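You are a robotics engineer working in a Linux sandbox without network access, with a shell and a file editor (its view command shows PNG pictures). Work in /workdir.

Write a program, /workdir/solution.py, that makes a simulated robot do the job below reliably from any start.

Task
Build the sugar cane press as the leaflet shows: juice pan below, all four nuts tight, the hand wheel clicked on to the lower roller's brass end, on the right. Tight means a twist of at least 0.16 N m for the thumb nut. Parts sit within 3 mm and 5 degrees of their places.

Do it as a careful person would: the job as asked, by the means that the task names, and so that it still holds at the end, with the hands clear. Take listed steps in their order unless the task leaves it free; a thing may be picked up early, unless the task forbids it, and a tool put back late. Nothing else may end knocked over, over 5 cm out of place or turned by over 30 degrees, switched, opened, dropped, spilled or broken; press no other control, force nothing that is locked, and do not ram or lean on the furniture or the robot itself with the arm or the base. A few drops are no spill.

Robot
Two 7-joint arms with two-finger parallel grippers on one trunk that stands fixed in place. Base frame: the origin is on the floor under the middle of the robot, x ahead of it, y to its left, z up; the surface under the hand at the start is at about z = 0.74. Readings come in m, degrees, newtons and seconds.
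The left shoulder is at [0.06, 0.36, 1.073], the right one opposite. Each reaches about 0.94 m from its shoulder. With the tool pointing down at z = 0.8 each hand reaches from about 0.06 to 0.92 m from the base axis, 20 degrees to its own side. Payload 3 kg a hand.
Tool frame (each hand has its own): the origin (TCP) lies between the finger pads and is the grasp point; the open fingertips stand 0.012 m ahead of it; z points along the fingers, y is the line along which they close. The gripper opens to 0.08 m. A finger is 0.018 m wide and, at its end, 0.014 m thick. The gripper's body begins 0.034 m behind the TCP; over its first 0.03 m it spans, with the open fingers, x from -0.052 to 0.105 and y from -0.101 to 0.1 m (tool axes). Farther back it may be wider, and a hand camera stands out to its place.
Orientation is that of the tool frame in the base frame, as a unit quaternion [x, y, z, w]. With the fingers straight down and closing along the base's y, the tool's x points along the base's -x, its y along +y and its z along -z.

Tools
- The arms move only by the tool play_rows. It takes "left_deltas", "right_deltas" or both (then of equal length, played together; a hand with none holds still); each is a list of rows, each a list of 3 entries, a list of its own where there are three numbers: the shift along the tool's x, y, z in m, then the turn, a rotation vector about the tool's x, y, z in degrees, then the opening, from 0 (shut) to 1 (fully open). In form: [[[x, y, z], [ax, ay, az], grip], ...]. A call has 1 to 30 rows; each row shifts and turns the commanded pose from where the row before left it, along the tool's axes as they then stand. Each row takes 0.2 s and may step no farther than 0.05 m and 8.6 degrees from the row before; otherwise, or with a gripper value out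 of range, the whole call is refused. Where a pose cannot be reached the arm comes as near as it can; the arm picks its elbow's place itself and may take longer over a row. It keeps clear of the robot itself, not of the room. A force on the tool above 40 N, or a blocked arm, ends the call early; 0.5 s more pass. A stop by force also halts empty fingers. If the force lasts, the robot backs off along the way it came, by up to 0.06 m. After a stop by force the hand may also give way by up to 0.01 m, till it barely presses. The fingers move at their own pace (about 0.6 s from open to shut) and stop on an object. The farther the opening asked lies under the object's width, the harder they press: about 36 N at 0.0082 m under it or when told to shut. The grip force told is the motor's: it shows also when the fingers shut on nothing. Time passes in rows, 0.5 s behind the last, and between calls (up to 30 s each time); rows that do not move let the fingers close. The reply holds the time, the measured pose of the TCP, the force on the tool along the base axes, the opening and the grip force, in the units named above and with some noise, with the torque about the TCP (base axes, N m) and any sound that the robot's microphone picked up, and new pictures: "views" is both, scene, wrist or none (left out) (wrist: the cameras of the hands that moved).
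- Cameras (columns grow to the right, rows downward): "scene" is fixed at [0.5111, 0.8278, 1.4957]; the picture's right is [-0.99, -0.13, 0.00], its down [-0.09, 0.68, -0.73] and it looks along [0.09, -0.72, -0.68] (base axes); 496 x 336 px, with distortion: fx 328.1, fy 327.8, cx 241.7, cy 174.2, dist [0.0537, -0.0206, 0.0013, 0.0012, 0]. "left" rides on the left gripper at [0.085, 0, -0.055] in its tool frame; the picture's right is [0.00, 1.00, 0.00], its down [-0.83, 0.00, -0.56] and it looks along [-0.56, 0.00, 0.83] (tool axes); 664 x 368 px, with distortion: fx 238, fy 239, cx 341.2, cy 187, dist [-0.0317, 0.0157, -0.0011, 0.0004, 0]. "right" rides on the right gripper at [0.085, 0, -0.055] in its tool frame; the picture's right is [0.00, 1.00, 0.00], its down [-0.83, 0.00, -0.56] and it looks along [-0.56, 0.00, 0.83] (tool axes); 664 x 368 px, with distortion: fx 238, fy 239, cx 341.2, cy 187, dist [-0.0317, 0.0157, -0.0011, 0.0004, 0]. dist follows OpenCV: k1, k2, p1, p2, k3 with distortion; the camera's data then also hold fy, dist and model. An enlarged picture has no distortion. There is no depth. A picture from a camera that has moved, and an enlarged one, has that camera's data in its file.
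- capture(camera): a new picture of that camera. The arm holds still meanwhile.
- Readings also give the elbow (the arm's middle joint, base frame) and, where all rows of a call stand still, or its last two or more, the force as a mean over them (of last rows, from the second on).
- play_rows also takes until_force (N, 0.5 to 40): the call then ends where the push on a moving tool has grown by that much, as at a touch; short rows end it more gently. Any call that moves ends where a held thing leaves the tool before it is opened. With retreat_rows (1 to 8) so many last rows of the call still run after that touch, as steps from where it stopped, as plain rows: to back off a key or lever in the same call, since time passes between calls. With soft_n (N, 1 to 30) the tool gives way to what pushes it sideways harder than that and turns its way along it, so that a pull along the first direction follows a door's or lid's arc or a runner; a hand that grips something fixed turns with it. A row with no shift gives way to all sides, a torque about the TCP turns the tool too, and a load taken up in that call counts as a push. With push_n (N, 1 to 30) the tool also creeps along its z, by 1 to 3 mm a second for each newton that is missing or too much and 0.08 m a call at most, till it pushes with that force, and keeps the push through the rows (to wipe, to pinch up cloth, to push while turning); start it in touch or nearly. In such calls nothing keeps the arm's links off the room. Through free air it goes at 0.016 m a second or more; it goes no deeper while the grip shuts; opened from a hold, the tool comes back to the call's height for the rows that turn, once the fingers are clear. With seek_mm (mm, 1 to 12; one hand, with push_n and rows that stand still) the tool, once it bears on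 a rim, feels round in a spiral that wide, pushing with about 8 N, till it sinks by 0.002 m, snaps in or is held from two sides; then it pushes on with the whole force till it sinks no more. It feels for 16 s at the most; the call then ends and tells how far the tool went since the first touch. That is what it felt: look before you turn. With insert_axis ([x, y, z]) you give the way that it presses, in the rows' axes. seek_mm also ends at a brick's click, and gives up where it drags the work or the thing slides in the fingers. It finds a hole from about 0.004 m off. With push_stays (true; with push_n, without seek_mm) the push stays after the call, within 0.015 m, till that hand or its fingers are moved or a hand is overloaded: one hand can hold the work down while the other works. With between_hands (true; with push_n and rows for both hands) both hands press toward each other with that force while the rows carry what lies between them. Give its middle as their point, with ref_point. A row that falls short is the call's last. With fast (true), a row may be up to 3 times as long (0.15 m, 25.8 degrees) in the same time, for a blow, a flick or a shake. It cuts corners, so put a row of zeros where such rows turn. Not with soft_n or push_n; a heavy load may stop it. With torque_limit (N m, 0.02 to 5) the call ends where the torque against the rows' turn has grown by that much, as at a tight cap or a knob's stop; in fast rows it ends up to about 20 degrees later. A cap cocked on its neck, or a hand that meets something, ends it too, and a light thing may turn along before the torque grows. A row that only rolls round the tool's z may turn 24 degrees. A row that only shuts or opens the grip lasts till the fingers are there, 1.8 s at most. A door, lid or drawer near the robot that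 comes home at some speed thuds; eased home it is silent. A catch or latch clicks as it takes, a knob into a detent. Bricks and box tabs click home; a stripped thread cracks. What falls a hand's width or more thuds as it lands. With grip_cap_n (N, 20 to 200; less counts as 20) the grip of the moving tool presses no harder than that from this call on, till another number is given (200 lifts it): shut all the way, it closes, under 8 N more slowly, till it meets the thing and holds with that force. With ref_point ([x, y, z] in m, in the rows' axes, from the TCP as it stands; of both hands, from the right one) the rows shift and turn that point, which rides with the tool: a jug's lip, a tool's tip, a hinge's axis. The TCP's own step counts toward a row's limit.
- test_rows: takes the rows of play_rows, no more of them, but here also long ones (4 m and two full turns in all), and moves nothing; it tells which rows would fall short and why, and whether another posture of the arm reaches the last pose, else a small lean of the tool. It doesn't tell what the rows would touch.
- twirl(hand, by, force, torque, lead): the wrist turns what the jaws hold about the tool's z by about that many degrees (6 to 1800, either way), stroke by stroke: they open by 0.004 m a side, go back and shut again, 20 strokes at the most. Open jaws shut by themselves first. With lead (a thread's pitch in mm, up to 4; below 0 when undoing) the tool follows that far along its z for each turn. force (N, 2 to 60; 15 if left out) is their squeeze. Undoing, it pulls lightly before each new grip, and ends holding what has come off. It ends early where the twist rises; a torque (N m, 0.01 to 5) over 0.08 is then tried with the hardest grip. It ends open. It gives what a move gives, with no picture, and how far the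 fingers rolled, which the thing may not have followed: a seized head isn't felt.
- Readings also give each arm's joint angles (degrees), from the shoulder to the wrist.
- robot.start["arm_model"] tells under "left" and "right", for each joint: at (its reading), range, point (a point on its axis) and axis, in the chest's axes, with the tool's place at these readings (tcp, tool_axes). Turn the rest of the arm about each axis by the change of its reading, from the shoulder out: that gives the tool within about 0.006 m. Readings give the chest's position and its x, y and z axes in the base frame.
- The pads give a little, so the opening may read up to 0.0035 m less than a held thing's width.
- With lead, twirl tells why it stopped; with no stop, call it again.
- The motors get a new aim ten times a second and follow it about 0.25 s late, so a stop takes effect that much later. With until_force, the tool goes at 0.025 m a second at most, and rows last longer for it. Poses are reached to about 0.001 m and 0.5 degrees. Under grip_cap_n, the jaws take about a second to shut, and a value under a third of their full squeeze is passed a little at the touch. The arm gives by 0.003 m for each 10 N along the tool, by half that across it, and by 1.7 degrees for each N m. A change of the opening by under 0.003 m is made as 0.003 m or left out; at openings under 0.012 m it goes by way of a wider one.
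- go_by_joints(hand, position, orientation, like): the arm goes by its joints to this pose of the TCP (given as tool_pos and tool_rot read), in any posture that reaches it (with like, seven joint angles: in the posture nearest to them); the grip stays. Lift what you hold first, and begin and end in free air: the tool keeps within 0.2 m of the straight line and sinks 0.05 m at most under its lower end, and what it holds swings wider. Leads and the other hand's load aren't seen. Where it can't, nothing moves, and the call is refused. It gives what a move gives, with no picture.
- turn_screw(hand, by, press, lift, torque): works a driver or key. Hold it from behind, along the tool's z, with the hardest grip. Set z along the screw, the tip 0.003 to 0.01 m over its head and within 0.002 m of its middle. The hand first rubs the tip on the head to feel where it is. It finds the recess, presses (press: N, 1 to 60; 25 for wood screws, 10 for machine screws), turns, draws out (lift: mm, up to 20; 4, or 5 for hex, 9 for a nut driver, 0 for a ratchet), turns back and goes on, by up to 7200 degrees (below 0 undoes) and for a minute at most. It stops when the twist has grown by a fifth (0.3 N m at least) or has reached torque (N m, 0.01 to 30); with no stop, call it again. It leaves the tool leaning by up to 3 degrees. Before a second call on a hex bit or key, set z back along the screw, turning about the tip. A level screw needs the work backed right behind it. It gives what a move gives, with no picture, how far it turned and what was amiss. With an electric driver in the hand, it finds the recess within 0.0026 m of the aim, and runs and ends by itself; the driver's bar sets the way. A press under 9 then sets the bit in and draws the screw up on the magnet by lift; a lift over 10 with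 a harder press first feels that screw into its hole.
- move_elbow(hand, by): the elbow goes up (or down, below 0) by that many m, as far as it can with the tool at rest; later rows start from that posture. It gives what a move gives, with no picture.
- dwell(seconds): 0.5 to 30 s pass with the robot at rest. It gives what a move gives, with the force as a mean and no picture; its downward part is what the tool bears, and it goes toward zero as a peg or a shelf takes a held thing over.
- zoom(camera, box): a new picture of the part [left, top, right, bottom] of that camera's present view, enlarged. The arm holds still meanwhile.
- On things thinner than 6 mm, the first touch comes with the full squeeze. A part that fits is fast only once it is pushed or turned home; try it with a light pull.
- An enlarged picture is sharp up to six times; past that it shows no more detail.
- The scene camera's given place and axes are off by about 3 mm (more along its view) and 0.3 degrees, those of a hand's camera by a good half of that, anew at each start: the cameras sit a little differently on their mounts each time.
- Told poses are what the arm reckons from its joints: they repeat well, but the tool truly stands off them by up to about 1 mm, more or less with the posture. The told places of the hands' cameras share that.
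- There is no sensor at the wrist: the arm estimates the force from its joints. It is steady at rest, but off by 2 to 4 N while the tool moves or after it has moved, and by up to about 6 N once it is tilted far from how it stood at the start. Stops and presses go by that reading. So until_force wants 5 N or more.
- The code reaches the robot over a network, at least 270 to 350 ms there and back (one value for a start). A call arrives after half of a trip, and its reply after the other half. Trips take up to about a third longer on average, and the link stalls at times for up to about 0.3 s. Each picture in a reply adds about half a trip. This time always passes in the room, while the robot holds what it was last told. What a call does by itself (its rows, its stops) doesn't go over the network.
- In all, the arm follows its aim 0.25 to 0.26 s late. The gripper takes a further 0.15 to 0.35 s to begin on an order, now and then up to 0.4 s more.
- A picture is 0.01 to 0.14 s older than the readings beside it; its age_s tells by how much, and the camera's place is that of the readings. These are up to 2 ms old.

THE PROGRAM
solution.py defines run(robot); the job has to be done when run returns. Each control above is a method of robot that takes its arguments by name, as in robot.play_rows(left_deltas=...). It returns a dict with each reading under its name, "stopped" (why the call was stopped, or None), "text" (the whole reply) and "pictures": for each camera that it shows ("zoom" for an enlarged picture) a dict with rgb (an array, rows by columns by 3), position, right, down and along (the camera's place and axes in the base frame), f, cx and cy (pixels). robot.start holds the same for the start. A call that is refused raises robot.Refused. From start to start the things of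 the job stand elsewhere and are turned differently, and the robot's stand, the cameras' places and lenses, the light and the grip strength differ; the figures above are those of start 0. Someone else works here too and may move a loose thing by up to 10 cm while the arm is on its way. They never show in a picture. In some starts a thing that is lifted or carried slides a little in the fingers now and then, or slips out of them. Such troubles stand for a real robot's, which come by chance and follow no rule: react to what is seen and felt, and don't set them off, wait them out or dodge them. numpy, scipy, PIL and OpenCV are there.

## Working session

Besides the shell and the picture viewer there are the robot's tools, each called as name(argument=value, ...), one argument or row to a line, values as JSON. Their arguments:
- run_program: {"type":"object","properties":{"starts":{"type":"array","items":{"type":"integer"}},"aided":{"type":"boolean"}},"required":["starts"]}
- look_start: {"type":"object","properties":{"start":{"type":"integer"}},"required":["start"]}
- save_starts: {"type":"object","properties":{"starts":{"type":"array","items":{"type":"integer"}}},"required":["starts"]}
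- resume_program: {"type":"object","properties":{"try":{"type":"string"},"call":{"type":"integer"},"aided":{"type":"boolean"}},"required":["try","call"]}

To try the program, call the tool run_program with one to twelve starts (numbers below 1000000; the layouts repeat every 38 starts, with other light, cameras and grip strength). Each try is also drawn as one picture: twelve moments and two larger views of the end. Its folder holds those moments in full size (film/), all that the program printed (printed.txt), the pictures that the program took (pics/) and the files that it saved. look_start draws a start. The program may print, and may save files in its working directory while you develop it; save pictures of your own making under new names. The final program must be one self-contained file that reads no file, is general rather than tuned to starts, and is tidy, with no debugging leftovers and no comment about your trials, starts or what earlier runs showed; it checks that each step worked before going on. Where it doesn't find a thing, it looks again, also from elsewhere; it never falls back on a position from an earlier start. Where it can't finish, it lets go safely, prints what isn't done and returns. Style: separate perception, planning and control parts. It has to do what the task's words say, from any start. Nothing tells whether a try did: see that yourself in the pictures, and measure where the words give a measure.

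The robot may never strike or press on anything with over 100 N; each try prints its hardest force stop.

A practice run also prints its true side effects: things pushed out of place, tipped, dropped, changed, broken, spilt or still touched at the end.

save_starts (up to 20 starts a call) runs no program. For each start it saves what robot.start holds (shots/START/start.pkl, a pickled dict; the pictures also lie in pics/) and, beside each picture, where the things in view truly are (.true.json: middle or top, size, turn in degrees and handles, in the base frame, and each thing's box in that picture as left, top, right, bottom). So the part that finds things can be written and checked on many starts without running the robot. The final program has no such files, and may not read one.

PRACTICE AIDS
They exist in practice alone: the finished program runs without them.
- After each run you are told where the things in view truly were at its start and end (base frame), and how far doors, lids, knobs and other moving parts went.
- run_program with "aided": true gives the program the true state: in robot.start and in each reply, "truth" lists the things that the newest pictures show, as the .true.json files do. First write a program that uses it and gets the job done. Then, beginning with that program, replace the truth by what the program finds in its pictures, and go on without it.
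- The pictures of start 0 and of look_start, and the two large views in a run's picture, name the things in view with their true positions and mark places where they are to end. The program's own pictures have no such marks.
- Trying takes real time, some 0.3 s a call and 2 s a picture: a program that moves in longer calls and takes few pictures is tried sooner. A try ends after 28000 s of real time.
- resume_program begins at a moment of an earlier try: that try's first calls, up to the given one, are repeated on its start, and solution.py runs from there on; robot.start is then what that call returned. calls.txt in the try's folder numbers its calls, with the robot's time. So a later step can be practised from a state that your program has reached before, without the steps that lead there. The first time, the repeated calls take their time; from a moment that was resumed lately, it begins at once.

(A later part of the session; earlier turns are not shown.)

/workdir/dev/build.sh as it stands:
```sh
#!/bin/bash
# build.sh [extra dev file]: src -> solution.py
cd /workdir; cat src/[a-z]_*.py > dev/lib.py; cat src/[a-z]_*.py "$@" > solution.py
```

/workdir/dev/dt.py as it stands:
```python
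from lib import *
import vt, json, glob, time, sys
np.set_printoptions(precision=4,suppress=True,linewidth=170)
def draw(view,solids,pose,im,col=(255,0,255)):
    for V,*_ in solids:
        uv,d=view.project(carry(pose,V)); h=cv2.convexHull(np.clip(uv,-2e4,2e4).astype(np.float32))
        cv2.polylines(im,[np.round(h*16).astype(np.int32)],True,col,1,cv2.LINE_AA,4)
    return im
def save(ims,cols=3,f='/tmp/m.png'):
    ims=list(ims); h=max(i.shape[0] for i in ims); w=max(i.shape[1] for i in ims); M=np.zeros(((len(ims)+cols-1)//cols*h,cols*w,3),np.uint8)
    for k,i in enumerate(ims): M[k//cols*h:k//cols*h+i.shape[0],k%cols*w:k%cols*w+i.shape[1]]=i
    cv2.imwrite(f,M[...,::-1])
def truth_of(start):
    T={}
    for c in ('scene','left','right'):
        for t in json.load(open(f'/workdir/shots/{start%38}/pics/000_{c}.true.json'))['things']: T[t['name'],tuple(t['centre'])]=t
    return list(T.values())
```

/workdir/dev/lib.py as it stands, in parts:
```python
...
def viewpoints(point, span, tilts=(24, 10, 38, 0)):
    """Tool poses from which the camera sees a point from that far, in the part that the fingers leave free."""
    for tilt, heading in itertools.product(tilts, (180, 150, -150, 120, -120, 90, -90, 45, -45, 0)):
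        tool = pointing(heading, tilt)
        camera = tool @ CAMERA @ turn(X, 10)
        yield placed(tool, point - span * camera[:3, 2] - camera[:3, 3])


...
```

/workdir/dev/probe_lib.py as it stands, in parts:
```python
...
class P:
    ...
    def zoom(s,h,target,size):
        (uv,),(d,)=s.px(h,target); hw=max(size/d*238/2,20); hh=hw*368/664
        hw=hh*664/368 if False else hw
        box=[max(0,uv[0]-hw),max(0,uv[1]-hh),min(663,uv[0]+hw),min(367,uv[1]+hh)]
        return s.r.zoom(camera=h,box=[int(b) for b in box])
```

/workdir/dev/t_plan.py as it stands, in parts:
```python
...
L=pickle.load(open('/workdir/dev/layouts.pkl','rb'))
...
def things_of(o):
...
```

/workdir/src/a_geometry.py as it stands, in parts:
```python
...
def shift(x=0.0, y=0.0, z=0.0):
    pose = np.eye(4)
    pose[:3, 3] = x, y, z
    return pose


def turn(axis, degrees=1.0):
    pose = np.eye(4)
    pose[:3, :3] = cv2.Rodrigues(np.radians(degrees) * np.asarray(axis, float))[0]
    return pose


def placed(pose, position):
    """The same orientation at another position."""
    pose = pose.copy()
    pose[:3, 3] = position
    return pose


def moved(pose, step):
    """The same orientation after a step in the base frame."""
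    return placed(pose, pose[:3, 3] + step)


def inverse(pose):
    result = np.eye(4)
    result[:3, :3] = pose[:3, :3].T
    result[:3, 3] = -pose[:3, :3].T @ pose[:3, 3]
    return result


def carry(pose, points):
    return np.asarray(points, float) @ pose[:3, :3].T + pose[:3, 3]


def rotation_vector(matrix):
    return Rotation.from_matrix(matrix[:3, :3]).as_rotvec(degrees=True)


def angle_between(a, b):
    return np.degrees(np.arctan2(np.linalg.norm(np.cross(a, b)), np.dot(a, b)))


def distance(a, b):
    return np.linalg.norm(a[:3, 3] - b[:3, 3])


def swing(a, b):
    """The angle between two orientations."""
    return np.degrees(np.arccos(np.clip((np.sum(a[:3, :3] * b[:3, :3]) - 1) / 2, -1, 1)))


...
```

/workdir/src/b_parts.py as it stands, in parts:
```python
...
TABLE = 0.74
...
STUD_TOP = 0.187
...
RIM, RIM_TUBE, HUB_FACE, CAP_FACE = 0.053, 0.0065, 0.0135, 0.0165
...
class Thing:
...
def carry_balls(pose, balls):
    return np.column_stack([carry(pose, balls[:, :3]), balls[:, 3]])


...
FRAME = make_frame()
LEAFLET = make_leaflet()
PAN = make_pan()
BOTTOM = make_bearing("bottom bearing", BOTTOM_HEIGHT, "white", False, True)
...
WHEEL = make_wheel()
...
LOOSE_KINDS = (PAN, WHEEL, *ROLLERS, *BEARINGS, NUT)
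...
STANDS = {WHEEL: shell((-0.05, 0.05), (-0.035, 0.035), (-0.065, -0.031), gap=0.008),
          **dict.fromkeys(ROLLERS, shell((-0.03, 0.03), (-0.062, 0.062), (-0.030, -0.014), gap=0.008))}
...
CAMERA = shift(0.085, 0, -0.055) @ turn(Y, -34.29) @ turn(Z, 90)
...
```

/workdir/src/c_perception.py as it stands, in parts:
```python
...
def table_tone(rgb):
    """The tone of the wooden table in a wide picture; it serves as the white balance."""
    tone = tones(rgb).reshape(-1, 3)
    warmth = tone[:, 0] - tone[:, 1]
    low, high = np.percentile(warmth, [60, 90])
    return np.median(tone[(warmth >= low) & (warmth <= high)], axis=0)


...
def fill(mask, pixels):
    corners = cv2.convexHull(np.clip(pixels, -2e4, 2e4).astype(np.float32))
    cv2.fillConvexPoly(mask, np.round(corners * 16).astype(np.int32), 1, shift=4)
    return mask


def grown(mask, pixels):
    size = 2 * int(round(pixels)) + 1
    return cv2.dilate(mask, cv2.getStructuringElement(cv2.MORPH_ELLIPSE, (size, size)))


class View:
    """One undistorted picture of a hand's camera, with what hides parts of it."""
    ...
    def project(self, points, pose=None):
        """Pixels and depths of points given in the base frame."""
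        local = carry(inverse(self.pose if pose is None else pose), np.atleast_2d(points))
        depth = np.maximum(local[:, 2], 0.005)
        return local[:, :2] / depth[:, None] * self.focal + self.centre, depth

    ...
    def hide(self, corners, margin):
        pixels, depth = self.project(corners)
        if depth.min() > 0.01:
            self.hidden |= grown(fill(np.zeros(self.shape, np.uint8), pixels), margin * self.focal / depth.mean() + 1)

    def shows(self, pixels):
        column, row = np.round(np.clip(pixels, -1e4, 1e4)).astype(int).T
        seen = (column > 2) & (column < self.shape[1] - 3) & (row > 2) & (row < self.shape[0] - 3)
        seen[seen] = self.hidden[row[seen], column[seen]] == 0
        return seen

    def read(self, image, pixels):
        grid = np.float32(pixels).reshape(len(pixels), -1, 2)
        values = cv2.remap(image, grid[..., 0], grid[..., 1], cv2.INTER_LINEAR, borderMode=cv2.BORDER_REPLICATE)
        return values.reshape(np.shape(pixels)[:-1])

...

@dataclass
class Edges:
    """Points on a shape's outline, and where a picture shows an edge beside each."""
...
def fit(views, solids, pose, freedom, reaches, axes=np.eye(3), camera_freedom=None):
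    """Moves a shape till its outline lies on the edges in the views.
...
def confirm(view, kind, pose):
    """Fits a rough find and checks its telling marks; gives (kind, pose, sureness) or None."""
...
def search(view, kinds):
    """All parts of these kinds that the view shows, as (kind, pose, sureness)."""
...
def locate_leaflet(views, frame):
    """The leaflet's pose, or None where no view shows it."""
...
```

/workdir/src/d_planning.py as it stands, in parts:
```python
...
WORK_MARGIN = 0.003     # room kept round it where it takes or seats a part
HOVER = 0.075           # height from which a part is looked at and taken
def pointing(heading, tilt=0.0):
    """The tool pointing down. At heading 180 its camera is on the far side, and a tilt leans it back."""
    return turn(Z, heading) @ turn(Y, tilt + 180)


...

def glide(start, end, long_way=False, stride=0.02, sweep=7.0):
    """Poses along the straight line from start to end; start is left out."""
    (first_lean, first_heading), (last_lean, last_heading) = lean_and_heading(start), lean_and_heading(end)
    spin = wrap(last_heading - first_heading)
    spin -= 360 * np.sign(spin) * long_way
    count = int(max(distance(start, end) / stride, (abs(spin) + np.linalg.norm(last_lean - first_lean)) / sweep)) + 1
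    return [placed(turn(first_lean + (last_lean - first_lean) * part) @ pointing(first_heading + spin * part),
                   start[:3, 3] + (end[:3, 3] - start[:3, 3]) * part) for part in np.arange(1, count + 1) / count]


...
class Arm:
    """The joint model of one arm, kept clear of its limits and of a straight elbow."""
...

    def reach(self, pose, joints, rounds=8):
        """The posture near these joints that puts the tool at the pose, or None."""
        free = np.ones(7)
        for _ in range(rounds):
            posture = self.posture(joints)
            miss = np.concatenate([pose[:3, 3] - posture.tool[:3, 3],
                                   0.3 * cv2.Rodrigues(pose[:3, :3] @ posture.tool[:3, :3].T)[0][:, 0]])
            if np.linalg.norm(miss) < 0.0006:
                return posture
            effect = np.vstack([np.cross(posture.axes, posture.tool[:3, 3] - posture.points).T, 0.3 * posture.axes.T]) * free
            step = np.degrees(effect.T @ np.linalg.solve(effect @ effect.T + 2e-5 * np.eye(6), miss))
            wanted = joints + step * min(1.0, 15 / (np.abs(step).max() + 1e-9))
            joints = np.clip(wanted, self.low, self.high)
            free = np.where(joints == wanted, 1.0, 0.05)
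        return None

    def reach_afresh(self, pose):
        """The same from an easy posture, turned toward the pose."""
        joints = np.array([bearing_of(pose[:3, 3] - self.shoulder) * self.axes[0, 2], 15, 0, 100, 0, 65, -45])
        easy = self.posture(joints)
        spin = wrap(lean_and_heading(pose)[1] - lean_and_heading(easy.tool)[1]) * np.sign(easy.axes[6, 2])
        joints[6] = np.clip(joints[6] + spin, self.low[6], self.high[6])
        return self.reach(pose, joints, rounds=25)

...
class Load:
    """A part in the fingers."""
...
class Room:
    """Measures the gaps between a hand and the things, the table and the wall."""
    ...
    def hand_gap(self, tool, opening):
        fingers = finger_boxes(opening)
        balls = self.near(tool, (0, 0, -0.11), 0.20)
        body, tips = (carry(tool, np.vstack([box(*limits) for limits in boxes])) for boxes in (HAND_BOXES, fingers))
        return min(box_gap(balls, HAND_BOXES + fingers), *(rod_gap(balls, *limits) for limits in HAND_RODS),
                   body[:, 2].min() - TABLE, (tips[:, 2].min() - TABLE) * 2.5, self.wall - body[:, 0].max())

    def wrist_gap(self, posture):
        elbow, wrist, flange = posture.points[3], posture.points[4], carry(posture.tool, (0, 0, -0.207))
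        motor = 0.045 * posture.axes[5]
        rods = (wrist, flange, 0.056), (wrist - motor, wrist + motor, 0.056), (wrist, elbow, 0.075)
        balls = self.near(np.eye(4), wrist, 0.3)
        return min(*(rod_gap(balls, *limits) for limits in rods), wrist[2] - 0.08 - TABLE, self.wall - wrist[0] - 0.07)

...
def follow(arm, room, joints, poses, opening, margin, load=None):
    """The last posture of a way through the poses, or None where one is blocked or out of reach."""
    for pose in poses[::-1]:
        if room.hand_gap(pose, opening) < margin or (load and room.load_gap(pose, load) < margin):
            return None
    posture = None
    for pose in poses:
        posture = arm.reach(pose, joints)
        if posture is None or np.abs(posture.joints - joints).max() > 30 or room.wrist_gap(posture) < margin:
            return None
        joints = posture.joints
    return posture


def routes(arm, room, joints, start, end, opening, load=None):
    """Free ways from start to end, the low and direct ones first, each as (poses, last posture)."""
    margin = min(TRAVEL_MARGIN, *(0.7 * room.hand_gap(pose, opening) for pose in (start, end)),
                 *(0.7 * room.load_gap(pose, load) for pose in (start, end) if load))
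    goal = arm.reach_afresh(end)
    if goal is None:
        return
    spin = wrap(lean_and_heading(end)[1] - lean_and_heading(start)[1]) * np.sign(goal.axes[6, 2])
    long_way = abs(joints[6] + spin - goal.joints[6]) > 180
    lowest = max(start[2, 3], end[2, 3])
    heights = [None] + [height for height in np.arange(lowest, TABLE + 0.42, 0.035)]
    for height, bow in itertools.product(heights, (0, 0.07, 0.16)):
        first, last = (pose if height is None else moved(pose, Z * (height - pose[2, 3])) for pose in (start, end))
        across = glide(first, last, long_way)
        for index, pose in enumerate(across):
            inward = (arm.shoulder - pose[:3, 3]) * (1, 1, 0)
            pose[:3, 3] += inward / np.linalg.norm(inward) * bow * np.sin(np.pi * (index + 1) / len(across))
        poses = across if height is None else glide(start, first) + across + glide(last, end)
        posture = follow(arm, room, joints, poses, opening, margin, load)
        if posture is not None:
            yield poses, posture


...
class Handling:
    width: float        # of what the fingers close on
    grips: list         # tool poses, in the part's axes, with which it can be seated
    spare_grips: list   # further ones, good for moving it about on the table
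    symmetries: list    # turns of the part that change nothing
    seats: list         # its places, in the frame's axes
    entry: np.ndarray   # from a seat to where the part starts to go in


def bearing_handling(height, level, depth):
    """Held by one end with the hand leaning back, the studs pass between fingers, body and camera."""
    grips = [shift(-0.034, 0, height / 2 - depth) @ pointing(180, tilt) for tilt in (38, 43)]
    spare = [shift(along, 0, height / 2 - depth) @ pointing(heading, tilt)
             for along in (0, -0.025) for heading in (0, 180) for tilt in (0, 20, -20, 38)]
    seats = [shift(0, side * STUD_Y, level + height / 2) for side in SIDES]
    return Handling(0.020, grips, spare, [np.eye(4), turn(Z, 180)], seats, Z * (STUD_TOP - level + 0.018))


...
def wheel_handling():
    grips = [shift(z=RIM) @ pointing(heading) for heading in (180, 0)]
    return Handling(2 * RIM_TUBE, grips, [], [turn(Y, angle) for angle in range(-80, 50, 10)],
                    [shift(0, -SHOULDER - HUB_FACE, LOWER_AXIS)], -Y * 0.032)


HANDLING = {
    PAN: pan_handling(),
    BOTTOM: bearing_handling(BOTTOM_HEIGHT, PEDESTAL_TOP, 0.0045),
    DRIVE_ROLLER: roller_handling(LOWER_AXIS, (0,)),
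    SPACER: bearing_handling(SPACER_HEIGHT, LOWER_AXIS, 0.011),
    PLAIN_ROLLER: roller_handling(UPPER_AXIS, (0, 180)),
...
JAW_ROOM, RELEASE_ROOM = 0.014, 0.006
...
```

```bash
cd /workdir; python - <<'EOF'
s=open('src/d_planning.py').read()
old=s[s.index("    def reach(self, pose, joints, rounds=8):"):s.index("    def reach_afresh")]
new='''    def reach(self, pose, joints, rounds=8):
        """The posture near these joints that puts the tool at the pose, or None."""
        for _ in range(rounds):
            posture = self.posture(joints)
            miss = np.concatenate([pose[:3, 3] - posture.tool[:3, 3],
                                   0.3 * cv2.Rodrigues(pose[:3, :3] @ posture.tool[:3, :3].T)[0][:, 0]])
            if np.linalg.norm(miss) < 0.0006:
                return posture if np.all((joints > self.low) & (joints < self.high)) else None
            effect = np.vstack([np.cross(posture.axes, posture.tool[:3, 3] - posture.points).T, 0.3 * posture.axes.T])
            step = np.degrees(effect.T @ np.linalg.solve(effect @ effect.T + 2e-5 * np.eye(6), miss))
            joints = joints + step * min(1.0, 15 / np.abs(step).max())
            joints[3] = max(joints[3], self.low[3] - 5)
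        return None

'''
s=s.replace(old,new)
s=s.replace('''def glide(start, end, long_way=False, stride=0.02, sweep=7.0):
    """Poses along the straight line from start to end; start is left out."""''','''def glide(start, end, long_way=False, stride=0.04, sweep=8.0):
    """Poses along the straight line from start to end, two to a stride; start is left out."""''')
s=s.replace('''    count = int(max(distance(start, end) / stride, (abs(spin) + np.linalg.norm(last_lean - first_lean)) / sweep)) + 1
''','''    count = 2 * int(1 + max(distance(start, end) / stride, np.hypot(spin, np.linalg.norm(last_lean - first_lean)) / sweep))
''')
s=s.replace("> 30 or room.wrist_gap","> 20 or room.wrist_gap")
s=s.replace("poses = across if height is None else glide(start, first) + across + glide(last, end)","poses = across if height is None else glide(start, first) + [first] * 2 + across + [last] * 2 + glide(last, end)")
s=s.replace('''    grips = [shift(z=RIM) @ pointing(heading) for heading in (180, 0)]''','''    grips = [shift(z=RIM + 0.004) @ pointing(heading) for heading in (180, 0)]''')
s=s.replace('''    entry: np.ndarray   # from a seat to where the part starts to go in
''','''    entry: np.ndarray   # from a seat to where the part is lined up with it
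    short: float = 0.0  # how far before its seat the hand may have to let go
''')
s=s.replace("def bearing_handling(height, level, depth):","def bearing_handling(height, level, depth, short=0.0):").replace("Z * (STUD_TOP - level + 0.018))","Z * (STUD_TOP - level + 0.018), short)")
s=s.replace("PEDESTAL_TOP, 0.0045)","PEDESTAL_TOP, 0.0045, short=0.010)").replace("-Y * 0.032)","-Y * 0.032, short=0.004)")
old=s[s.index("@dataclass\nclass Stance:"):]
new='''# ---- Choosing what to do --------------------------------------------------------

class Scene:
    """What is known of the table."""

    def __init__(self):
        self.frame = None
        self.wall = 2.0
        self.fixed = [np.array([[0.0, 0, 0, 0]])]   # balls round all that stays where it is
        self.things = []
        self.ground = np.zeros((0, 3))              # middles of patches of bare table

    def loose(self, kind=None):
        return [thing for thing in self.things if not thing.seated and kind in (None, thing.kind)]

    def room(self, *without):
        return Room(np.vstack(self.fixed + [thing.balls() for thing in self.things if thing not in without]), self.wall)


@dataclass
class Stance:
    """A hand on a part, with a measure of how awkward that is."""
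    cost: float
    part: np.ndarray
    tool: np.ndarray
    outer: Posture   # the arm's posture before it goes in


@dataclass
class Transfer:
    side: str
    thing: Thing
    take: Stance
    put: Stance

    @property
    def load(self):
        return Load(self.thing.kind, inverse(self.take.tool) @ self.take.part)


def stances(arm, room, handling, pose, grip, opening, entry, short=0.0):
    """The workable ways to have one grip on a part at a pose, the easiest first."""
    found = []
    way_out = [entry * part for part in (short / np.linalg.norm(entry), 0.15, 0.3, 0.6, 1)]
    for symmetry in handling.symmetries:
        tool = pose @ symmetry @ grip
        lean = angle_between(-Z, tool[:3, 2])
        if lean > 75 or tool[1, 3] * np.sign(arm.shoulder[1]) < -0.3:
            continue
        gap = 1.0
        for step in way_out:
            gap = min(gap, room.hand_gap(moved(tool, step), opening)) if gap >= WORK_MARGIN else 0.0
        posture = arm.reach_afresh(tool) if gap >= WORK_MARGIN else None
        outer = posture and arm.reach(moved(tool, entry), posture.joints, rounds=15)
        if outer and min(room.wrist_gap(posture), room.wrist_gap(outer)) > 0.006:
            strain = max(arm.strain(posture), arm.strain(outer))
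            found.append(Stance(strain + lean / 40 + 0.006 / gap, pose @ symmetry, tool, outer))
    return sorted(found, key=lambda stance: stance.cost)


class Planner:
    """Chooses the hand, the grip and, where a part can't go straight to its seat, a detour."""

    def __init__(self, arms, scene):
        self.arms, self.scene = arms, scene
        self.failed = []   # (side, tool pose) of takes that went wrong

    def table_stances(self, side, room, kind, pose, grip):
        handling = HANDLING[kind]
        found = stances(self.arms[side], room, handling, pose, grip, handling.width + JAW_ROOM, Z * HOVER)
        for stance in found:
            stance.cost += sum(2.0 for other, tool in self.failed
                               if other == side and distance(tool, stance.tool) < 0.01 and swing(tool, stance.tool) < 20)
        return sorted(found, key=lambda stance: stance.cost)

    def seat_stances(self, room, kind, seat):
        """The hands and grips that can seat a part, as (side, grip, stances)."""
        handling, found = HANDLING[kind], []
        for side, grip in itertools.product(self.arms, handling.grips):
            puts = stances(self.arms[side], room, handling, self.scene.frame @ seat, grip,
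                           handling.width + RELEASE_ROOM, handling.entry, handling.short)
            if puts:
                found.append((side, grip, puts))
        return found

    def first_workable(self, transfers, busy_side=None):
        """The easiest of the transfers for which there is a way to carry the part."""
        ranked = sorted(transfers, key=lambda option: option.take.cost + option.put.cost + 0.3 * (option.side != busy_side)
                        + abs(option.take.outer.joints[6] - option.put.outer.joints[6]) / 300)
        for transfer in ranked[:6]:
            start, end = transfer.take.outer, transfer.put.outer
            if next(routes(self.arms[transfer.side], self.scene.room(transfer.thing), start.joints, start.tool, end.tool,
                           HANDLING[transfer.thing.kind].width, transfer.load), None):
                return transfer
        return None

    def seating(self, kind, seat, busy_side):
        """A transfer that takes one of the loose parts of a kind straight to the seat, or None."""
        transfers = []
        for thing in self.scene.loose(kind):
            room = self.scene.room(thing)
            for side, grip, puts in self.seat_stances(room, kind, seat):
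                takes = self.table_stances(side, room, kind, thing.pose, grip)
                transfers += [Transfer(side, thing, take, put) for take in takes[:3] for put in puts[:3]]
        return self.first_workable(transfers, busy_side)

    def free_spots(self, thing, near):
        """Poses on bare table, well clear of all else, from which the part can later be taken to a seat."""
        kind, room, bare = thing.kind, self.scene.room(thing), self.scene.room(*self.scene.loose())
        ways = self.seat_stances(bare, kind, HANDLING[kind].seats[0])
        radius = np.linalg.norm(kind.balls[:, :2], axis=1).max()
        ground = cKDTree(self.scene.ground)
        points = self.scene.ground[ground.query_ball_point(self.scene.ground, radius, return_length=True)
                                   > 0.9 * np.pi * (radius / GROUND_STEP) ** 2]
        clearance = cKDTree(room.balls[:, :2]).query(points[:, :2])[0] - radius
        merit = np.minimum(clearance, 0.09) - 0.12 * np.linalg.norm(points - near, axis=1)
        merit[(clearance < 0.02) | (np.linalg.norm(points - self.scene.frame[:3, 3], axis=1) < 0.17 + radius)] = -np.inf
        for _ in range(25):
            if not len(points) or merit.max() == -np.inf:
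                return
            point = points[np.argmax(merit)]
            merit[np.linalg.norm(points - point, axis=1) < 0.04] = -np.inf
            for heading in (0, 30, -30, 60, -60, 90) if kind.period else (0,):
                pose = shift(*point) @ turn(Z, heading) @ kind.rests[-1]
                if any(self.table_stances(side, room, kind, pose, grip) for side, grip, _ in ways):
                    yield pose

    def relay(self, thing):
        """A transfer that takes a part to a free spot, or None."""
        kind, room = thing.kind, self.scene.room(thing)
        takes = [(side, grip, found[0])
                 for side, grip in itertools.product(self.arms, HANDLING[kind].grips + HANDLING[kind].spare_grips)
                 for found in [self.table_stances(side, room, kind, thing.pose, grip)] if found]
        takes = sorted(takes, key=lambda option: option[2].cost)[:8]
        for pose in self.free_spots(thing, thing.position) if takes and kind is not WHEEL else ():
            transfer = self.first_workable([Transfer(side, thing, take, put) for side, grip, take in takes
                                            for put in self.table_stances(side, room, kind, pose, grip)[:1]])
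            if transfer:
                return transfer
        return None

    def blockers(self, kind, seat):
        """The loose parts that stand in the way of seating a part of this kind, fewest first."""
        loose, groups = self.scene.loose(), []
        bare = self.scene.room(*loose)
        handling = HANDLING[kind]
        for thing, (side, grip, puts) in itertools.product(self.scene.loose(kind), self.seat_stances(bare, kind, seat)):
            for stance in self.table_stances(side, bare, kind, thing.pose, grip)[:3] or [puts[0]]:
                groups.append([other for other in loose if other is not thing and any(
                    Room(other.balls(), bare.wall).hand_gap(tool, handling.width + JAW_ROOM) < WORK_MARGIN + 0.002
                    for tool in (stance.tool, puts[0].tool))])
        return list(dict.fromkeys(thing for group in sorted(groups, key=len) for thing in group))

    def detour(self, kind, seat):
        """A transfer that makes seating possible: the part itself goes to a free spot, or what is in its way."""
        movable = [thing for thing in self.scene.loose(kind) if self.seat_stances(self.scene.room(thing), kind, seat)]
        for thing in movable + self.blockers(kind, seat):
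            transfer = self.relay(thing)
            if transfer:
                return transfer
        return None
'''
s=s.replace(old,new)
open('src/d_planning.py','w').write(s)

s=open('src/c_perception.py').read()
s+='''

# ---- The table itself ----------------------------------------------------------

GROUND_STEP = 0.015


def read_ground(views, frame, known):
    """Points of the table that are bare, and balls round whatever stands on it besides the known balls."""
    xs, ys = np.arange(-0.40, 0.30, GROUND_STEP), np.arange(-0.80, 0.80, GROUND_STEP)
    points = frame[:3, 3] * (1, 1, 0) + np.array([(x, y, TABLE) for x in xs for y in ys])
    seen, bare = np.zeros((2, len(points)), bool)
    for view in views:
        pixels = view.project(points)[0]
        wood = view.read(view.shades["wood"], pixels) > 0.5
        covered = np.zeros(view.shape, np.uint8)
        for balls in known:
            fill(covered, view.project(balls[:, :3])[0])
        shown = view.shows(pixels)
        bare |= shown & wood
        seen |= shown & (view.read(grown(covered, 5), pixels) == 0)
    grid = bare.reshape(len(xs), len(ys))
    on_table = np.maximum.accumulate(grid, axis=0)
    strange = np.uint8(seen.reshape(grid.shape) & ~grid & on_table)
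    strange = cv2.morphologyEx(strange, cv2.MORPH_OPEN, np.ones((3, 3), np.uint8)).ravel() > 0
    layers = [np.column_stack([points[strange] + Z * height, np.full(strange.sum(), 0.012)]) for height in (0.02, 0.05, 0.08)]
    return points[bare], np.vstack(layers)
'''
open('src/c_perception.py','w').write(s)
EOF
cat > dev/t_plan2.py <<'EOF'
from t_plan import *
def setup(s):
    o=L[s]; sc=Scene(); fr=sc.frame=placed(np.eye(4),o['frame'][:3,3]); sc.things=things_of(o); chest=shift(*o['start']['chest position'])
    arms={h:Arm(o['model'][h],chest) for h in ('left','right')}
    leaf=o['leaflet'] if o['leaflet'] is not None else shift(fr[0,3]+0.2,fr[1,3]+0.04,TABLE)
    sc.fixed=[carry_balls(fr,FRAME.balls),carry_balls(leaf,LEAFLET.balls)]+[carry_balls(t.pose,STANDS[t.kind]) for t in sc.things if t.kind in STANDS]
    sc.wall=leaf[0,3]+0.19
    sc.ground=fr[:3,3]+np.array([(x,y,0) for x in np.arange(-0.24,0.13,GROUND_STEP) for y in np.arange(-0.36,0.58,GROUND_STEP)])
    return sc,Planner(arms,sc)
if __name__=='__main__':
  for s in map(int,sys.argv[1:]) if sys.argv[1:] else L:
    sc,P=setup(s); line=f'{s:2d} '; t0=time.time(); side=None
    for k,H in HANDLING.items():
        for seat in H.seats:
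            for i in range(4):
                tr=P.seating(k,seat,side)
                if tr: break
                d=P.detour(k,seat)
                if not d: break
                line+=f'[{d.thing.kind.name[:3]}>{d.side[0]}]'; d.thing.pose=d.put.part
            if tr is None: t=sc.loose(k)[0]; line+=f'{k.name[:3].upper()}:---- '
            else: t=tr.thing; side=tr.side; line+=f'{k.name[:3]}:{side[0]}{tr.take.cost:.1f}+{tr.put.cost:.1f} '
            t.pose=sc.frame@seat; t.seated=True
    print(line,round(time.time()-t0),flush=True)
EOF
cd dev; ./build.sh; export OMP_NUM_THREADS=1; (timeout 550 python t_plan2.py 0 1 2 3 4 5 6 7 > /tmp/a.txt 2>&1 &) ; timeout 550 python t_plan2.py 8 10 15 18 19 33 34 25; cat /tmp/a.txt
```

```text
 8 jui:r0.6+1.2 bot:l2.1+1.8 bot:l2.3+1.8 dri:l1.6+0.7 spa:l1.3+1.8 spa:r1.2+1.8 pla:l1.5+0.7 cla:r1.5+1.9 CLA:---- thu:r1.3+0.9 thu:l1.2+0.9 thu:l1.6+0.9 thu:l1.7+0.9 han:l0.3+3.2  7
10 JUI:---- [bot>l]bot:l2.4+3.3 [bot>l]bot:l3.1+2.8 dri:l1.8+1.2 spa:r1.4+2.1 spa:l1.3+2.8 PLA:---- cla:l1.4+2.5 [cla>l]cla:l2.5+2.8 THU:---- thu:l1.2+1.8 thu:l1.2+1.1 thu:l2.3+0.9 han:r1.1+4.4  12
15 jui:r0.2+1.2 bot:l2.2+2.8 [spa>r][dri>l]bot:l2.0+2.7 dri:l0.8+0.7 spa:r1.2+2.6 spa:r1.4+2.2 [pla>l]pla:l0.2+0.7 cla:l1.5+2.3 cla:l1.6+2.2 thu:l1.2+0.9 thu:l1.2+0.9 thu:l1.2+0.9 thu:l1.4+0.9 han:l1.3+3.2  13
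18 jui:r0.7+1.2 bot:l2.7+2.2 [spa>l][spa>r][spa>r][spa>r]BOT:---- dri:l1.5+2.0 spa:l1.2+2.1 spa:l1.4+2.7 [pla>l]pla:l0.2+1.2 cla:l1.3+1.8 cla:l1.6+2.4 thu:r1.2+1.0 THU:---- thu:r1.5+0.9 thu:r1.5+0.9 HAN:----  17
19 jui:r0.5+1.3 [bot>l][bot>l][bot>l][bot>l]BOT:---- [bot>r]bot:r2.1+2.4 dri:l1.7+0.7 spa:l1.4+2.1 spa:l1.3+2.3 pla:l1.5+0.7 cla:r1.2+1.8 cla:r1.3+2.0 thu:r1.5+0.9 thu:l1.5+0.9 thu:r2.0+0.9 thu:r2.9+0.9 han:l0.4+3.2  10
33 [spa>r]jui:r0.5+1.2 bot:l2.1+2.6 bot:l2.1+2.8 dri:l1.5+0.7 spa:l1.3+2.4 spa:r1.4+2.5 pla:l1.5+0.7 cla:l1.2+2.2 cla:r2.0+2.2 thu:r1.3+0.9 thu:l1.2+0.9 thu:r1.6+0.9 thu:r2.2+0.9 han:r0.2+3.7  8
34 jui:r0.3+1.2 bot:l2.1+2.5 BOT:---- dri:l1.5+1.4 spa:l1.3+2.3 spa:l2.3+2.8 pla:l1.7+1.0 cla:r1.2+2.6 CLA:---- thu:r1.2+1.4 thu:l1.7+1.6 thu:r1.2+0.9 thu:r1.6+1.5 HAN:----  10
25 jui:r0.2+1.2 bot:l2.3+2.2 bot:l2.1+2.8 dri:l1.5+2.0 spa:l1.4+2.3 spa:r2.1+2.7 pla:l1.8+1.2 cla:l1.2+1.8 cla:r1.6+2.4 thu:r1.2+0.9 THU:---- thu:r1.3+0.9 thu:r1.5+0.9 han:l4.1+3.6  7
 0 jui:r0.2+1.2 bot:l2.1+2.8 bot:l2.1+2.8 dri:l1.5+0.7 spa:l1.3+2.7 spa:r1.6+2.2 pla:l1.7+0.7 cla:l1.2+2.4 cla:l1.2+2.8 thu:r1.2+0.9 thu:l1.2+0.9 thu:l1.2+0.9 thu:r1.2+1.2 han:r0.6+3.7  8
 1 jui:r0.3+1.2 bot:l2.1+2.1 [cla>l]bot:l2.7+1.8 dri:l2.2+0.7 spa:l1.5+2.1 SPA:---- pla:l1.7+0.7 cla:l1.2+1.8 CLA:---- thu:l1.2+0.9 thu:l1.2+0.9 thu:l1.2+0.9 thu:l1.7+0.9 han:l0.4+3.2  9
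 2 jui:r0.3+1.2 bot:l2.3+3.1 [dri>l]bot:l2.1+2.8 dri:l0.2+0.7 spa:l1.2+2.7 spa:l3.1+3.3 pla:l1.5+0.7 cla:r1.2+2.5 cla:r1.7+2.2 thu:r1.2+0.9 thu:l1.2+0.9 thu:l1.2+0.9 thu:l1.2+0.9 han:r1.7+3.7  9
 3 [spa>l]jui:r0.2+1.2 bot:l2.1+2.8 bot:l2.0+3.3 dri:l1.5+0.7 spa:l1.2+2.8 spa:l1.2+3.3 pla:l1.5+0.7 cla:l1.3+2.5 cla:l2.0+2.8 thu:l1.2+0.9 thu:l1.2+0.9 thu:l1.2+0.9 thu:l1.4+0.9 han:r0.4+3.3  9
 4 jui:r0.2+1.2 bot:l2.8+3.3 [spa>l]bot:l2.6+3.3 [dri>l]dri:l0.2+0.7 spa:l1.5+2.8 spa:l1.1+3.3 pla:l1.5+0.7 cla:r1.2+2.3 CLA:---- thu:r1.2+0.9 thu:l1.2+0.9 thu:l1.2+0.9 thu:r1.4+1.0 han:l0.4+3.3  11
 5 jui:r0.2+1.2 [bot>l]bot:l3.3+2.8 [spa>l]bot:l2.1+2.8 dri:l1.5+1.4 spa:l1.2+2.3 spa:l1.2+2.8 PLA:---- cla:l1.2+2.1 CLA:---- thu:r1.2+1.4 thu:l1.2+1.6 thu:r1.4+0.9 thu:r1.5+1.5 HAN:----  12
 6 jui:l1.0+1.5 bot:l2.1+2.0 [spa>r][cla>l]bot:l2.1+1.8 dri:l1.7+0.7 spa:l1.4+2.1 SPA:---- pla:l1.5+0.7 cla:l1.2+1.8 CLA:---- thu:l1.2+0.9 thu:l1.4+0.9 thu:l1.5+0.9 thu:r1.4+0.9 han:l0.3+3.2  13
 7 jui:r0.2+1.2 bot:l2.1+2.8 [dri>l]bot:l2.3+3.3 dri:l0.6+0.7 spa:r1.2+2.4 spa:r2.5+1.8 pla:l1.5+0.7 cla:r1.2+2.2 cla:r1.2+1.8 thu:r1.2+1.0 thu:l1.2+0.9 thu:l1.4+0.9 THU:---- han:l1.7+3.2  10
```

```bash
cd /workdir; cat > src/e_control.py <<'EOF'


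# ============================================================================
# Control
# ============================================================================

FULL_OPENING = 0.08
TOUCH = 7.0   # newtons at which a careful move stops


class Trouble(Exception):
    """A step went wrong; the job looks again and has another go."""


class Hand:
    """Drives one arm with its gripper and its camera."""

    def __init__(self, robot, side, arm):
        self.robot, self.side, self.arm = robot, side, arm
        self.lens = robot.start["pictures"][side]
        self.read(robot.start)
        self.opening = self.width       # as last asked for
        self.load = None
        self.correction = np.eye(4)     # from the camera's told place to its true one
        self.wood = None                # the table's tone in this camera
        self.frame = None               # the frame's pose as this hand sees it

    def read(self, reply):
        self.pose = shift(*reply[self.side + "_tool_pos"])
        self.pose[:3, :3] = Rotation.from_quat(reply[self.side + "_tool_rot"]).as_matrix()
        self.joints = np.array(reply[self.side + "_joint angles"], float)
        self.force = np.array(reply[self.side + "_force"])
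        self.width = reply[self.side + "_grip_width"]
        return reply

    # ---- Moving ----

    def rows(self, poses):
        """Rows from the present pose through the poses."""
        rows, last, grip = [], self.pose, float(np.clip(self.opening / FULL_OPENING, 0, 1))
        for pose in poses:
            spin = rotation_vector(inverse(last) @ pose)
            count = 1 + int(max(distance(last, pose) / 0.049, np.linalg.norm(spin) / 8.5))
            step = (pose[:3, 3] - last[:3, 3]) / count
            for index in range(count):
                axes = (last @ turn(spin, index / count))[:3, :3]
                rows.append([(step @ axes).tolist(), (spin / count).tolist(), grip])
            last = pose
        return rows

    def play(self, poses, **options):
        """Goes through the poses; tells why it stopped early, or None."""
        rows = self.rows(poses)
        for first in range(0, len(rows), 30):
            reply = self.read(self.robot.play_rows(**{self.side + "_deltas": rows[first:first + 30]}, **options))
            if reply["stopped"]:
                return reply["stopped"]
        return None

    def can_reach(self, poses):
        """Asks the robot whether its arm follows the poses all the way."""
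        poses = poses[::-1][::len(poses) // 30 + 1][::-1]
        steps = [inverse(a) @ b for a, b in zip([self.pose] + poses, poses)]
        rows = [[step[:3, 3].tolist(), rotation_vector(step).tolist(), 1.0] for step in steps]
        return "would fall short" not in self.robot.test_rows(**{self.side + "_deltas": rows})["text"]

    def run_through(self, poses):
        stopped = self.play(poses)
        if stopped or distance(self.pose, poses[-1]) > 0.008 or swing(self.pose, poses[-1]) > 3:
            raise Trouble(f"the {self.side} hand did not get through ({stopped or 'it fell short'})")

    def move(self, pose, stride=0.03):
        self.run_through(glide(self.pose, pose, stride=stride)[1::2])

    def settle(self, pose, tolerance=0.0003):
        """Moves to a pose and takes out what error is left."""
        for _ in range(4):
            if distance(self.pose, pose) < tolerance and swing(self.pose, pose) < tolerance * 800:
                return
            self.move(pose)

    def travel(self, pose, room):
        """Goes to a pose round whatever is in the way; tells whether it found a way."""
        ways = routes(self.arm, room, self.joints, self.pose, pose, max(self.width, self.opening), self.load)
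        for poses, _ in itertools.islice(ways, 4):
            if self.can_reach(poses):
                self.run_through(poses[1::2])
                return True
        return False

    def feel(self, pose, force=TOUCH, stride=0.005, **options):
        """Moves slowly toward a pose; tells whether it touched something on the way."""
        return self.play(glide(self.pose, pose, stride=stride)[1::2], until_force=force, **options) is not None

    def set_opening(self, opening):
        self.opening = opening
        self.play([self.pose])

    # ---- Looking ----

    def view(self, points=None):
        """A picture of all that the camera sees, or an enlarged one round the points."""
        height, width = self.lens["rgb"].shape[:2]
        limits = np.array([0, 0, width, height])
        if points is not None:
            local = carry(inverse(self.pose @ CAMERA), points)
            pixels = local[:, :2] / np.maximum(local[:, 2:], 0.01) * self.lens["f"] + (self.lens["cx"], self.lens["cy"])
            pixels = np.clip(pixels, 0, (width, height))
            middle, half = (pixels.max(axis=0) + pixels.min(axis=0)) / 2, np.maximum(np.ptp(pixels, axis=0) / 2 + 18, 55)
            limits = np.clip(np.concatenate([middle - half, middle + half]), 0, (width, height) * 2)
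        picture = self.robot.zoom(camera=self.side, box=[int(limit) for limit in limits])["pictures"]["zoom"]
        if self.wood is None:
            self.wood = table_tone(picture["rgb"])
        return View(picture, self.correction, self.wood, self.width)
EOF
cat > src/f_job.py <<'EOF'


# ============================================================================
# The job
# ============================================================================

ATTEMPTS = 6


class Job:
    def __init__(self, robot):
        chest = shift(*robot.start["chest position"])
        chest[:3, :3] = np.array(robot.start["chest axes"]).T
        arms = {side: Arm(model, chest) for side, model in robot.start["arm_model"].items()}
        self.hands = {side: Hand(robot, side, arm) for side, arm in arms.items()}
        self.scene = Scene()
        self.planner = Planner(arms, self.scene)
        self.busy = None
        self.leaflet = None

    # ---- Getting about ----

    def go(self, hand, pose, *without):
        if not hand.travel(pose, self.scene.room(*without)):
            raise Trouble(f"no free way for the {hand.side} hand")

    def park(self, hand):
        side = np.sign(hand.arm.shoulder[1])
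        self.go(hand, placed(pointing(-side * 45), hand.arm.shoulder + (0.30, side * 0.17, 0.05)))

    def use(self, side):
        """Gives the table to one hand; the other waits out of its way."""
        if self.busy != side:
            self.park(self.hands["left" if side == "right" else "right"])
            self.busy = side
        return self.hands[side]

    def look_from(self, hand, poses, points=None):
        """A view from the first of the poses that the hand can get to, or None."""
        room = self.scene.room()
        for pose in poses:
            posture = hand.arm.reach_afresh(pose)
            if (posture and hand.arm.strain(posture) < 1.2 and room.hand_gap(pose, hand.width) > 0.02
                    and hand.travel(pose, room)):
                return hand.view(points)
        return None

    # ---- Getting to know the table ----

    def find_frame(self):
        for side, x, y in (("left", 0.63, 0.10), ("right", 0.63, -0.10), ("left", 0.55, 0.35), ("right", 0.55, -0.35)):
            view = self.look_from(self.use(side), viewpoints((x, y, TABLE), 0.47))
            finds = search(view, [FRAME]) if view else []
            if finds:
                pose = max(finds, key=lambda find: find[2])[1]
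                self.scene.frame = pose if pose[0, 0] > 0 else pose @ turn(Z, 180)
                self.scene.fixed.append(carry_balls(self.scene.frame, FRAME.balls))
                return view
        raise Trouble("the press frame is not in sight")

    def calibrate(self, hand):
        """Fits the camera's seat and the frame's pose to close views of the empty frame."""
        frame, views = self.scene.frame, []
        outline = carry(frame, np.vstack([corners for corners, _ in FRAME.solids]))
        side = np.sign(hand.arm.shoulder[1])
        for headings, tilts in (((180, -170 * side), (38, 25)), ((-90 * side, -120 * side), (20, 5)),
                                ((0, -20 * side, 40 * side), (20, 5, -10))):
            poses = [placed(tool, carry(frame, (0, 0, 0.12)) - 0.23 * camera[:3, 2] - camera[:3, 3])
                     for tilt in tilts for heading in headings
                     for tool in [pointing(heading, tilt)] for camera in [tool @ CAMERA @ turn(X, 8)]]
            views.append(self.look_from(hand, poses, outline))
        views = [view for view in views if view]
        result = fit(views, FRAME.solids, frame, (0.004, 0.004, 0.001, 0.1, 0.1, 1), (0.006, 0.003, 0.0015, 0.001),
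                     camera_freedom=(0.0015,) * 3 + (0.2,) * 3)
        if result.score < 0.35:
            raise Trouble("the frame does not match its pictures")
        hand.correction, hand.frame = result.correction, result.pose
        self.scene.frame = result.pose

    def overview(self, hand):
        """Wide views of this hand's half of the table."""
        side = np.sign(hand.arm.shoulder[1])
        middles = [carry(self.scene.frame, (x, side * y, 0)) for x, y in ((0.03, 0.10), (-0.05, 0.33))]
        return [view for middle in middles for view in [self.look_from(hand, viewpoints(middle, 0.41))] if view]

    def survey(self):
        first = self.find_frame()
        views = []
        for side in (self.busy, "left" if self.busy == "right" else "right"):
            hand = self.use(side)
            self.calibrate(hand)
            views += self.overview(hand)
        self.leaflet = locate_leaflet(views + [first], self.scene.frame)
        if self.leaflet is not None:
            self.scene.fixed.append(carry_balls(self.leaflet, LEAFLET.balls))
            self.scene.wall = self.leaflet[0, 3] + 0.19
        self.take_stock(views)
        self.scene.fixed += [carry_balls(thing.pose, STANDS[thing.kind]) for thing in self.scene.things if thing.kind in STANDS]
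        known = self.scene.fixed[1:] + [thing.balls() for thing in self.scene.things]
        self.scene.ground, strangers = read_ground(views, self.scene.frame, known)
        self.scene.fixed.append(strangers)

    def finds_in(self, view, kinds):
        """Loose parts in a view, leaving out the leaflet's drawings and all beyond the press's own table."""
        if self.leaflet is not None:
            view.hide(carry(self.leaflet, LEAFLET.solids[0][0]), 0.004)
        finds = []
        for kind, pose, sureness in search(view, kinds):
            x, y, _ = carry(inverse(self.scene.frame), pose[:3, 3])
            if -0.33 < x < 0.25 and abs(y) < 0.6 and (abs(x) > 0.088 or abs(y) > 0.085):
                pixels = view.project(carry(pose, kind.balls[::7, :3]))[0]
                steepness = -(pose[2, 3] - view.pose[2, 3]) / distance(pose, view.pose)
                finds.append((sureness * view.shows(pixels).mean() ** 3 * steepness, Thing(kind, pose)))
        return finds

    def take_stock(self, views):
        """Lists the loose parts anew, trusting the clearest sight of each."""
        finds = [find for view in views for find in self.finds_in(view, LOOSE_KINDS)]
        things = [thing for thing in self.scene.things if thing.seated]
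        for _, thing in sorted(finds, key=lambda find: -find[0]):
            wanted = sum(other.kind is thing.kind for other in things) < thing.kind.count
            if wanted and not any(distance(thing.pose, other.pose) < 0.45 * (thing.kind.size + other.kind.size)
                                  for other in things):
                things.append(thing)
        self.scene.things = things

    # ---- Taking a part ----

    def take(self, transfer):
        """Looks at the part from close by, grips it and lifts it."""
        hand, thing = self.use(transfer.side), transfer.thing
        kind, grip = thing.kind, inverse(transfer.load.pose)
        width = HANDLING[kind].width
        hand.opening = width + JAW_ROOM
        self.go(hand, moved(transfer.take.tool, Z * HOVER))
        view = hand.view()
        find = confirm(view, kind, thing.pose)
        if not find:
            raise Trouble(f"the {kind.name} is not where it was")
        tool = find[1] @ inverse(thing.pose) @ transfer.take.tool
        thing.pose = find[1]
        hand.settle(moved(tool, Z * 0.045), 0.001)
        if hand.feel(tool):
            raise Trouble(f"the hand touched something on its way to the {kind.name}")
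        hand.set_opening(0)
        if abs(hand.width - width) > 0.005:
            raise Trouble(f"the fingers missed the {kind.name}")
        hand.load = Load(kind, inverse(grip))
        hand.move(moved(hand.pose, Z * HOVER), stride=0.02)
        return hand

    def weigh_up(self, hand):
        """Finds from a picture how the part really lies in the fingers."""
        load = hand.load
        corners = np.vstack([corners for corners, _ in load.kind.solids])
        view = hand.view(carry(hand.pose @ load.pose, corners))
        result = fit([view], load.kind.solids, view.tool @ load.pose, (0.003, 0.0005, 0.003, 1, 5, 1),
                     (0.004, 0.002, 0.001), axes=view.tool[:3, :3])
        load.pose = inverse(view.tool) @ result.pose
        return result

    def let_go(self, hand):
        hand.set_opening(hand.width + RELEASE_ROOM + 0.002)
        hand.load = None
EOF
cat > dev/hooks.py <<'EOF'


# ======================= DEV HOOKS =======================
import pickle, base64, time, copy
np.set_printoptions(precision=4, suppress=True, linewidth=200)
def P6(pose): return f"{np.round(pose[:3,3]*1e3,1)}mm {np.round(rotation_vector(pose),2)}deg"
def draw(view, solids, pose, name):
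    im = view.rgb.copy()
    for V, *_ in solids:
        h = cv2.convexHull(np.clip(view.project(carry(pose, V))[0], -2e4, 2e4).astype(np.float32))
        cv2.polylines(im, [np.round(h * 16).astype(np.int32)], True, (255, 0, 255), 1, cv2.LINE_AA, 4)
    cv2.imwrite(name + '.jpg', im[..., ::-1])
_vi = View.__init__
def _view_init(self, picture, *a):
    _vi(self, picture, *a); self.rgb = picture['rgb']; self.args = a; self.n = Spy.n
View.__init__ = _view_init
class Spy:
    n = 0
    def __init__(s, robot): s.robot = robot; s.start = robot.start; s.log = open('log.txt', 'a'); s.truth = {}; s.last = None
    def __getattr__(s, name):
        f = getattr(s.robot, name)
        def call(**k):
            r = f(**k); s.last = r
            if name != 'test_rows': Spy.n += 1
            h = 'left' if ('left_deltas' in k or 'left' in (k.get('hand'), k.get('camera'))) else 'right'
            opts = {a: b for a, b in k.items() if 'deltas' not in a}
            extra = {a: b for a, b in r.items() if not a.startswith(('left_', 'right_', 'chest')) and a not in ('text', 'pictures', 'truth', 'clock', 'stopped') and 'joints allow' not in a}
            print(Spy.n, r.get('clock'), name, h, len(k.get(h + '_deltas', [])), opts, r.get(h + '_tool_pos'), 'F', r.get(h + '_force'), 'M', r.get(h + '_moment'), 'w', r.get(h + '_grip_width'), r.get(h + '_grip_force'),
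                  'J', r.get(h + '_joint angles'), r.get('stopped') or '', extra or '', file=s.log, flush=True)
            return r
        return call
KINDS = {k.name: k for k in LOOSE_KINDS}
def dump(job, name):
    st = dict(frame=job.scene.frame, wall=job.scene.wall, fixed=[np.float32(f) for f in job.scene.fixed], ground=np.float32(job.scene.ground), busy=job.busy, leaflet=job.leaflet, n=Spy.n,
              things=[(t.kind.name, t.pose, t.seated) for t in job.scene.things], arms=job.planner.arms and {s: a.__dict__ for s, a in job.planner.arms.items()},
              hands={s: {**{k: v for k, v in h.__dict__.items() if k not in ('robot', 'arm', 'load', 'lens')}, 'lens': {k: v for k, v in h.lens.items() if k != 'rgb'},
                         'load': h.load and (h.load.kind.name, h.load.pose)} for s, h in job.hands.items()})
    pickle.dump(st, open(f'state_{Spy.n:03d}_{name}.pkl', 'wb'))
def revive(robot, st):
    job = Job.__new__(Job); job.scene = sc = Scene(); arms = {}
    for s, d in st['arms'].items(): arms[s] = Arm.__new__(Arm); arms[s].__dict__.update(d)
    sc.frame, sc.wall, sc.fixed, sc.ground = st['frame'], st['wall'], [np.float64(f) for f in st['fixed']], np.float64(st['ground'])
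    sc.things = [Thing(KINDS[k], p, s) for k, p, s in st['things']]
    job.planner = Planner(arms, sc); job.busy, job.leaflet = st['busy'], st['leaflet']; job.hands = {}; Spy.n = st['n']
    for s, d in st['hands'].items():
        h = job.hands[s] = Hand.__new__(Hand); h.__dict__.update(d); h.robot, h.arm = robot, arms[s]
        h.lens = {**d['lens'], 'rgb': np.zeros((368, 664, 3), np.uint8)}
        h.load = d['load'] and Load(KINDS[d['load'][0]], d['load'][1])
    return job
EOF
cat > /tmp/x.py <<'EOF'
def run(robot):
    robot=Spy(robot); job=Job(robot); t0=time.process_time()
    _v=Hand.view
    def view(h,points=None):
        v=_v(h,points); print(Spy.n,h.side,'cam-vs-tool',P6(inverse(h.pose)@v.tool),v.shape); return v
    Hand.view=view
    job.survey(); print('cpu',time.process_time()-t0)
    for h in job.hands.values(): print(h.side,'corr',P6(h.correction),'frame',P6(h.frame))
    print('leaflet',P6(job.leaflet),'strangers',len(job.scene.fixed[-1]))
    for t in job.scene.things: print(t.kind.name,P6(t.pose))
    dump(job,'survey')
    def bring(kind,seat):
        tr=job.planner.seating(kind,seat,job.busy); hand=job.take(tr); H=HANDLING[kind]
        print(kind.name,'taken',hand.width,Spy.n)
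        job.go(hand,moved(tr.put.tool,H.entry),tr.thing); old=hand.load.pose
        r=job.weigh_up(hand); print(' in hand',P6(hand.load.pose@inverse(old)),r.agreement)
        dump(job,'held'); return tr,hand
    tr,hand=bring(PAN,HANDLING[PAN].seats[0])
    goal=hand.frame@inverse(job.scene.frame)@tr.put.part@inverse(hand.load.pose)
    hand.settle(moved(goal,Z*0.19)); hand.settle(moved(goal,Z*0.075))
    print(hand.feel(moved(goal,-Z*0.004)),P6(inverse(goal)@hand.pose))
    job.let_go(hand); hand.move(moved(hand.pose,Z*0.15)); tr.thing.pose=tr.put.part; tr.thing.seated=True; hand.view()
    dump(job,'pan')
    tr,hand=bring(BOTTOM,HANDLING[BOTTOM].seats[0])
    goal=hand.frame@inverse(job.scene.frame)@tr.put.part@inverse(hand.load.pose)
    hand.settle(moved(goal,Z*0.122)); hand.view()
    print(hand.feel(moved(goal,Z*0.105)),P6(inverse(goal)@hand.pose)); hand.view()
    dump(job,'bearing')
EOF
cat dev/hooks.py /tmp/x.py > /tmp/y.py; dev/build.sh /tmp/y.py; python -c "import solution"
```

```text
(no output)
```

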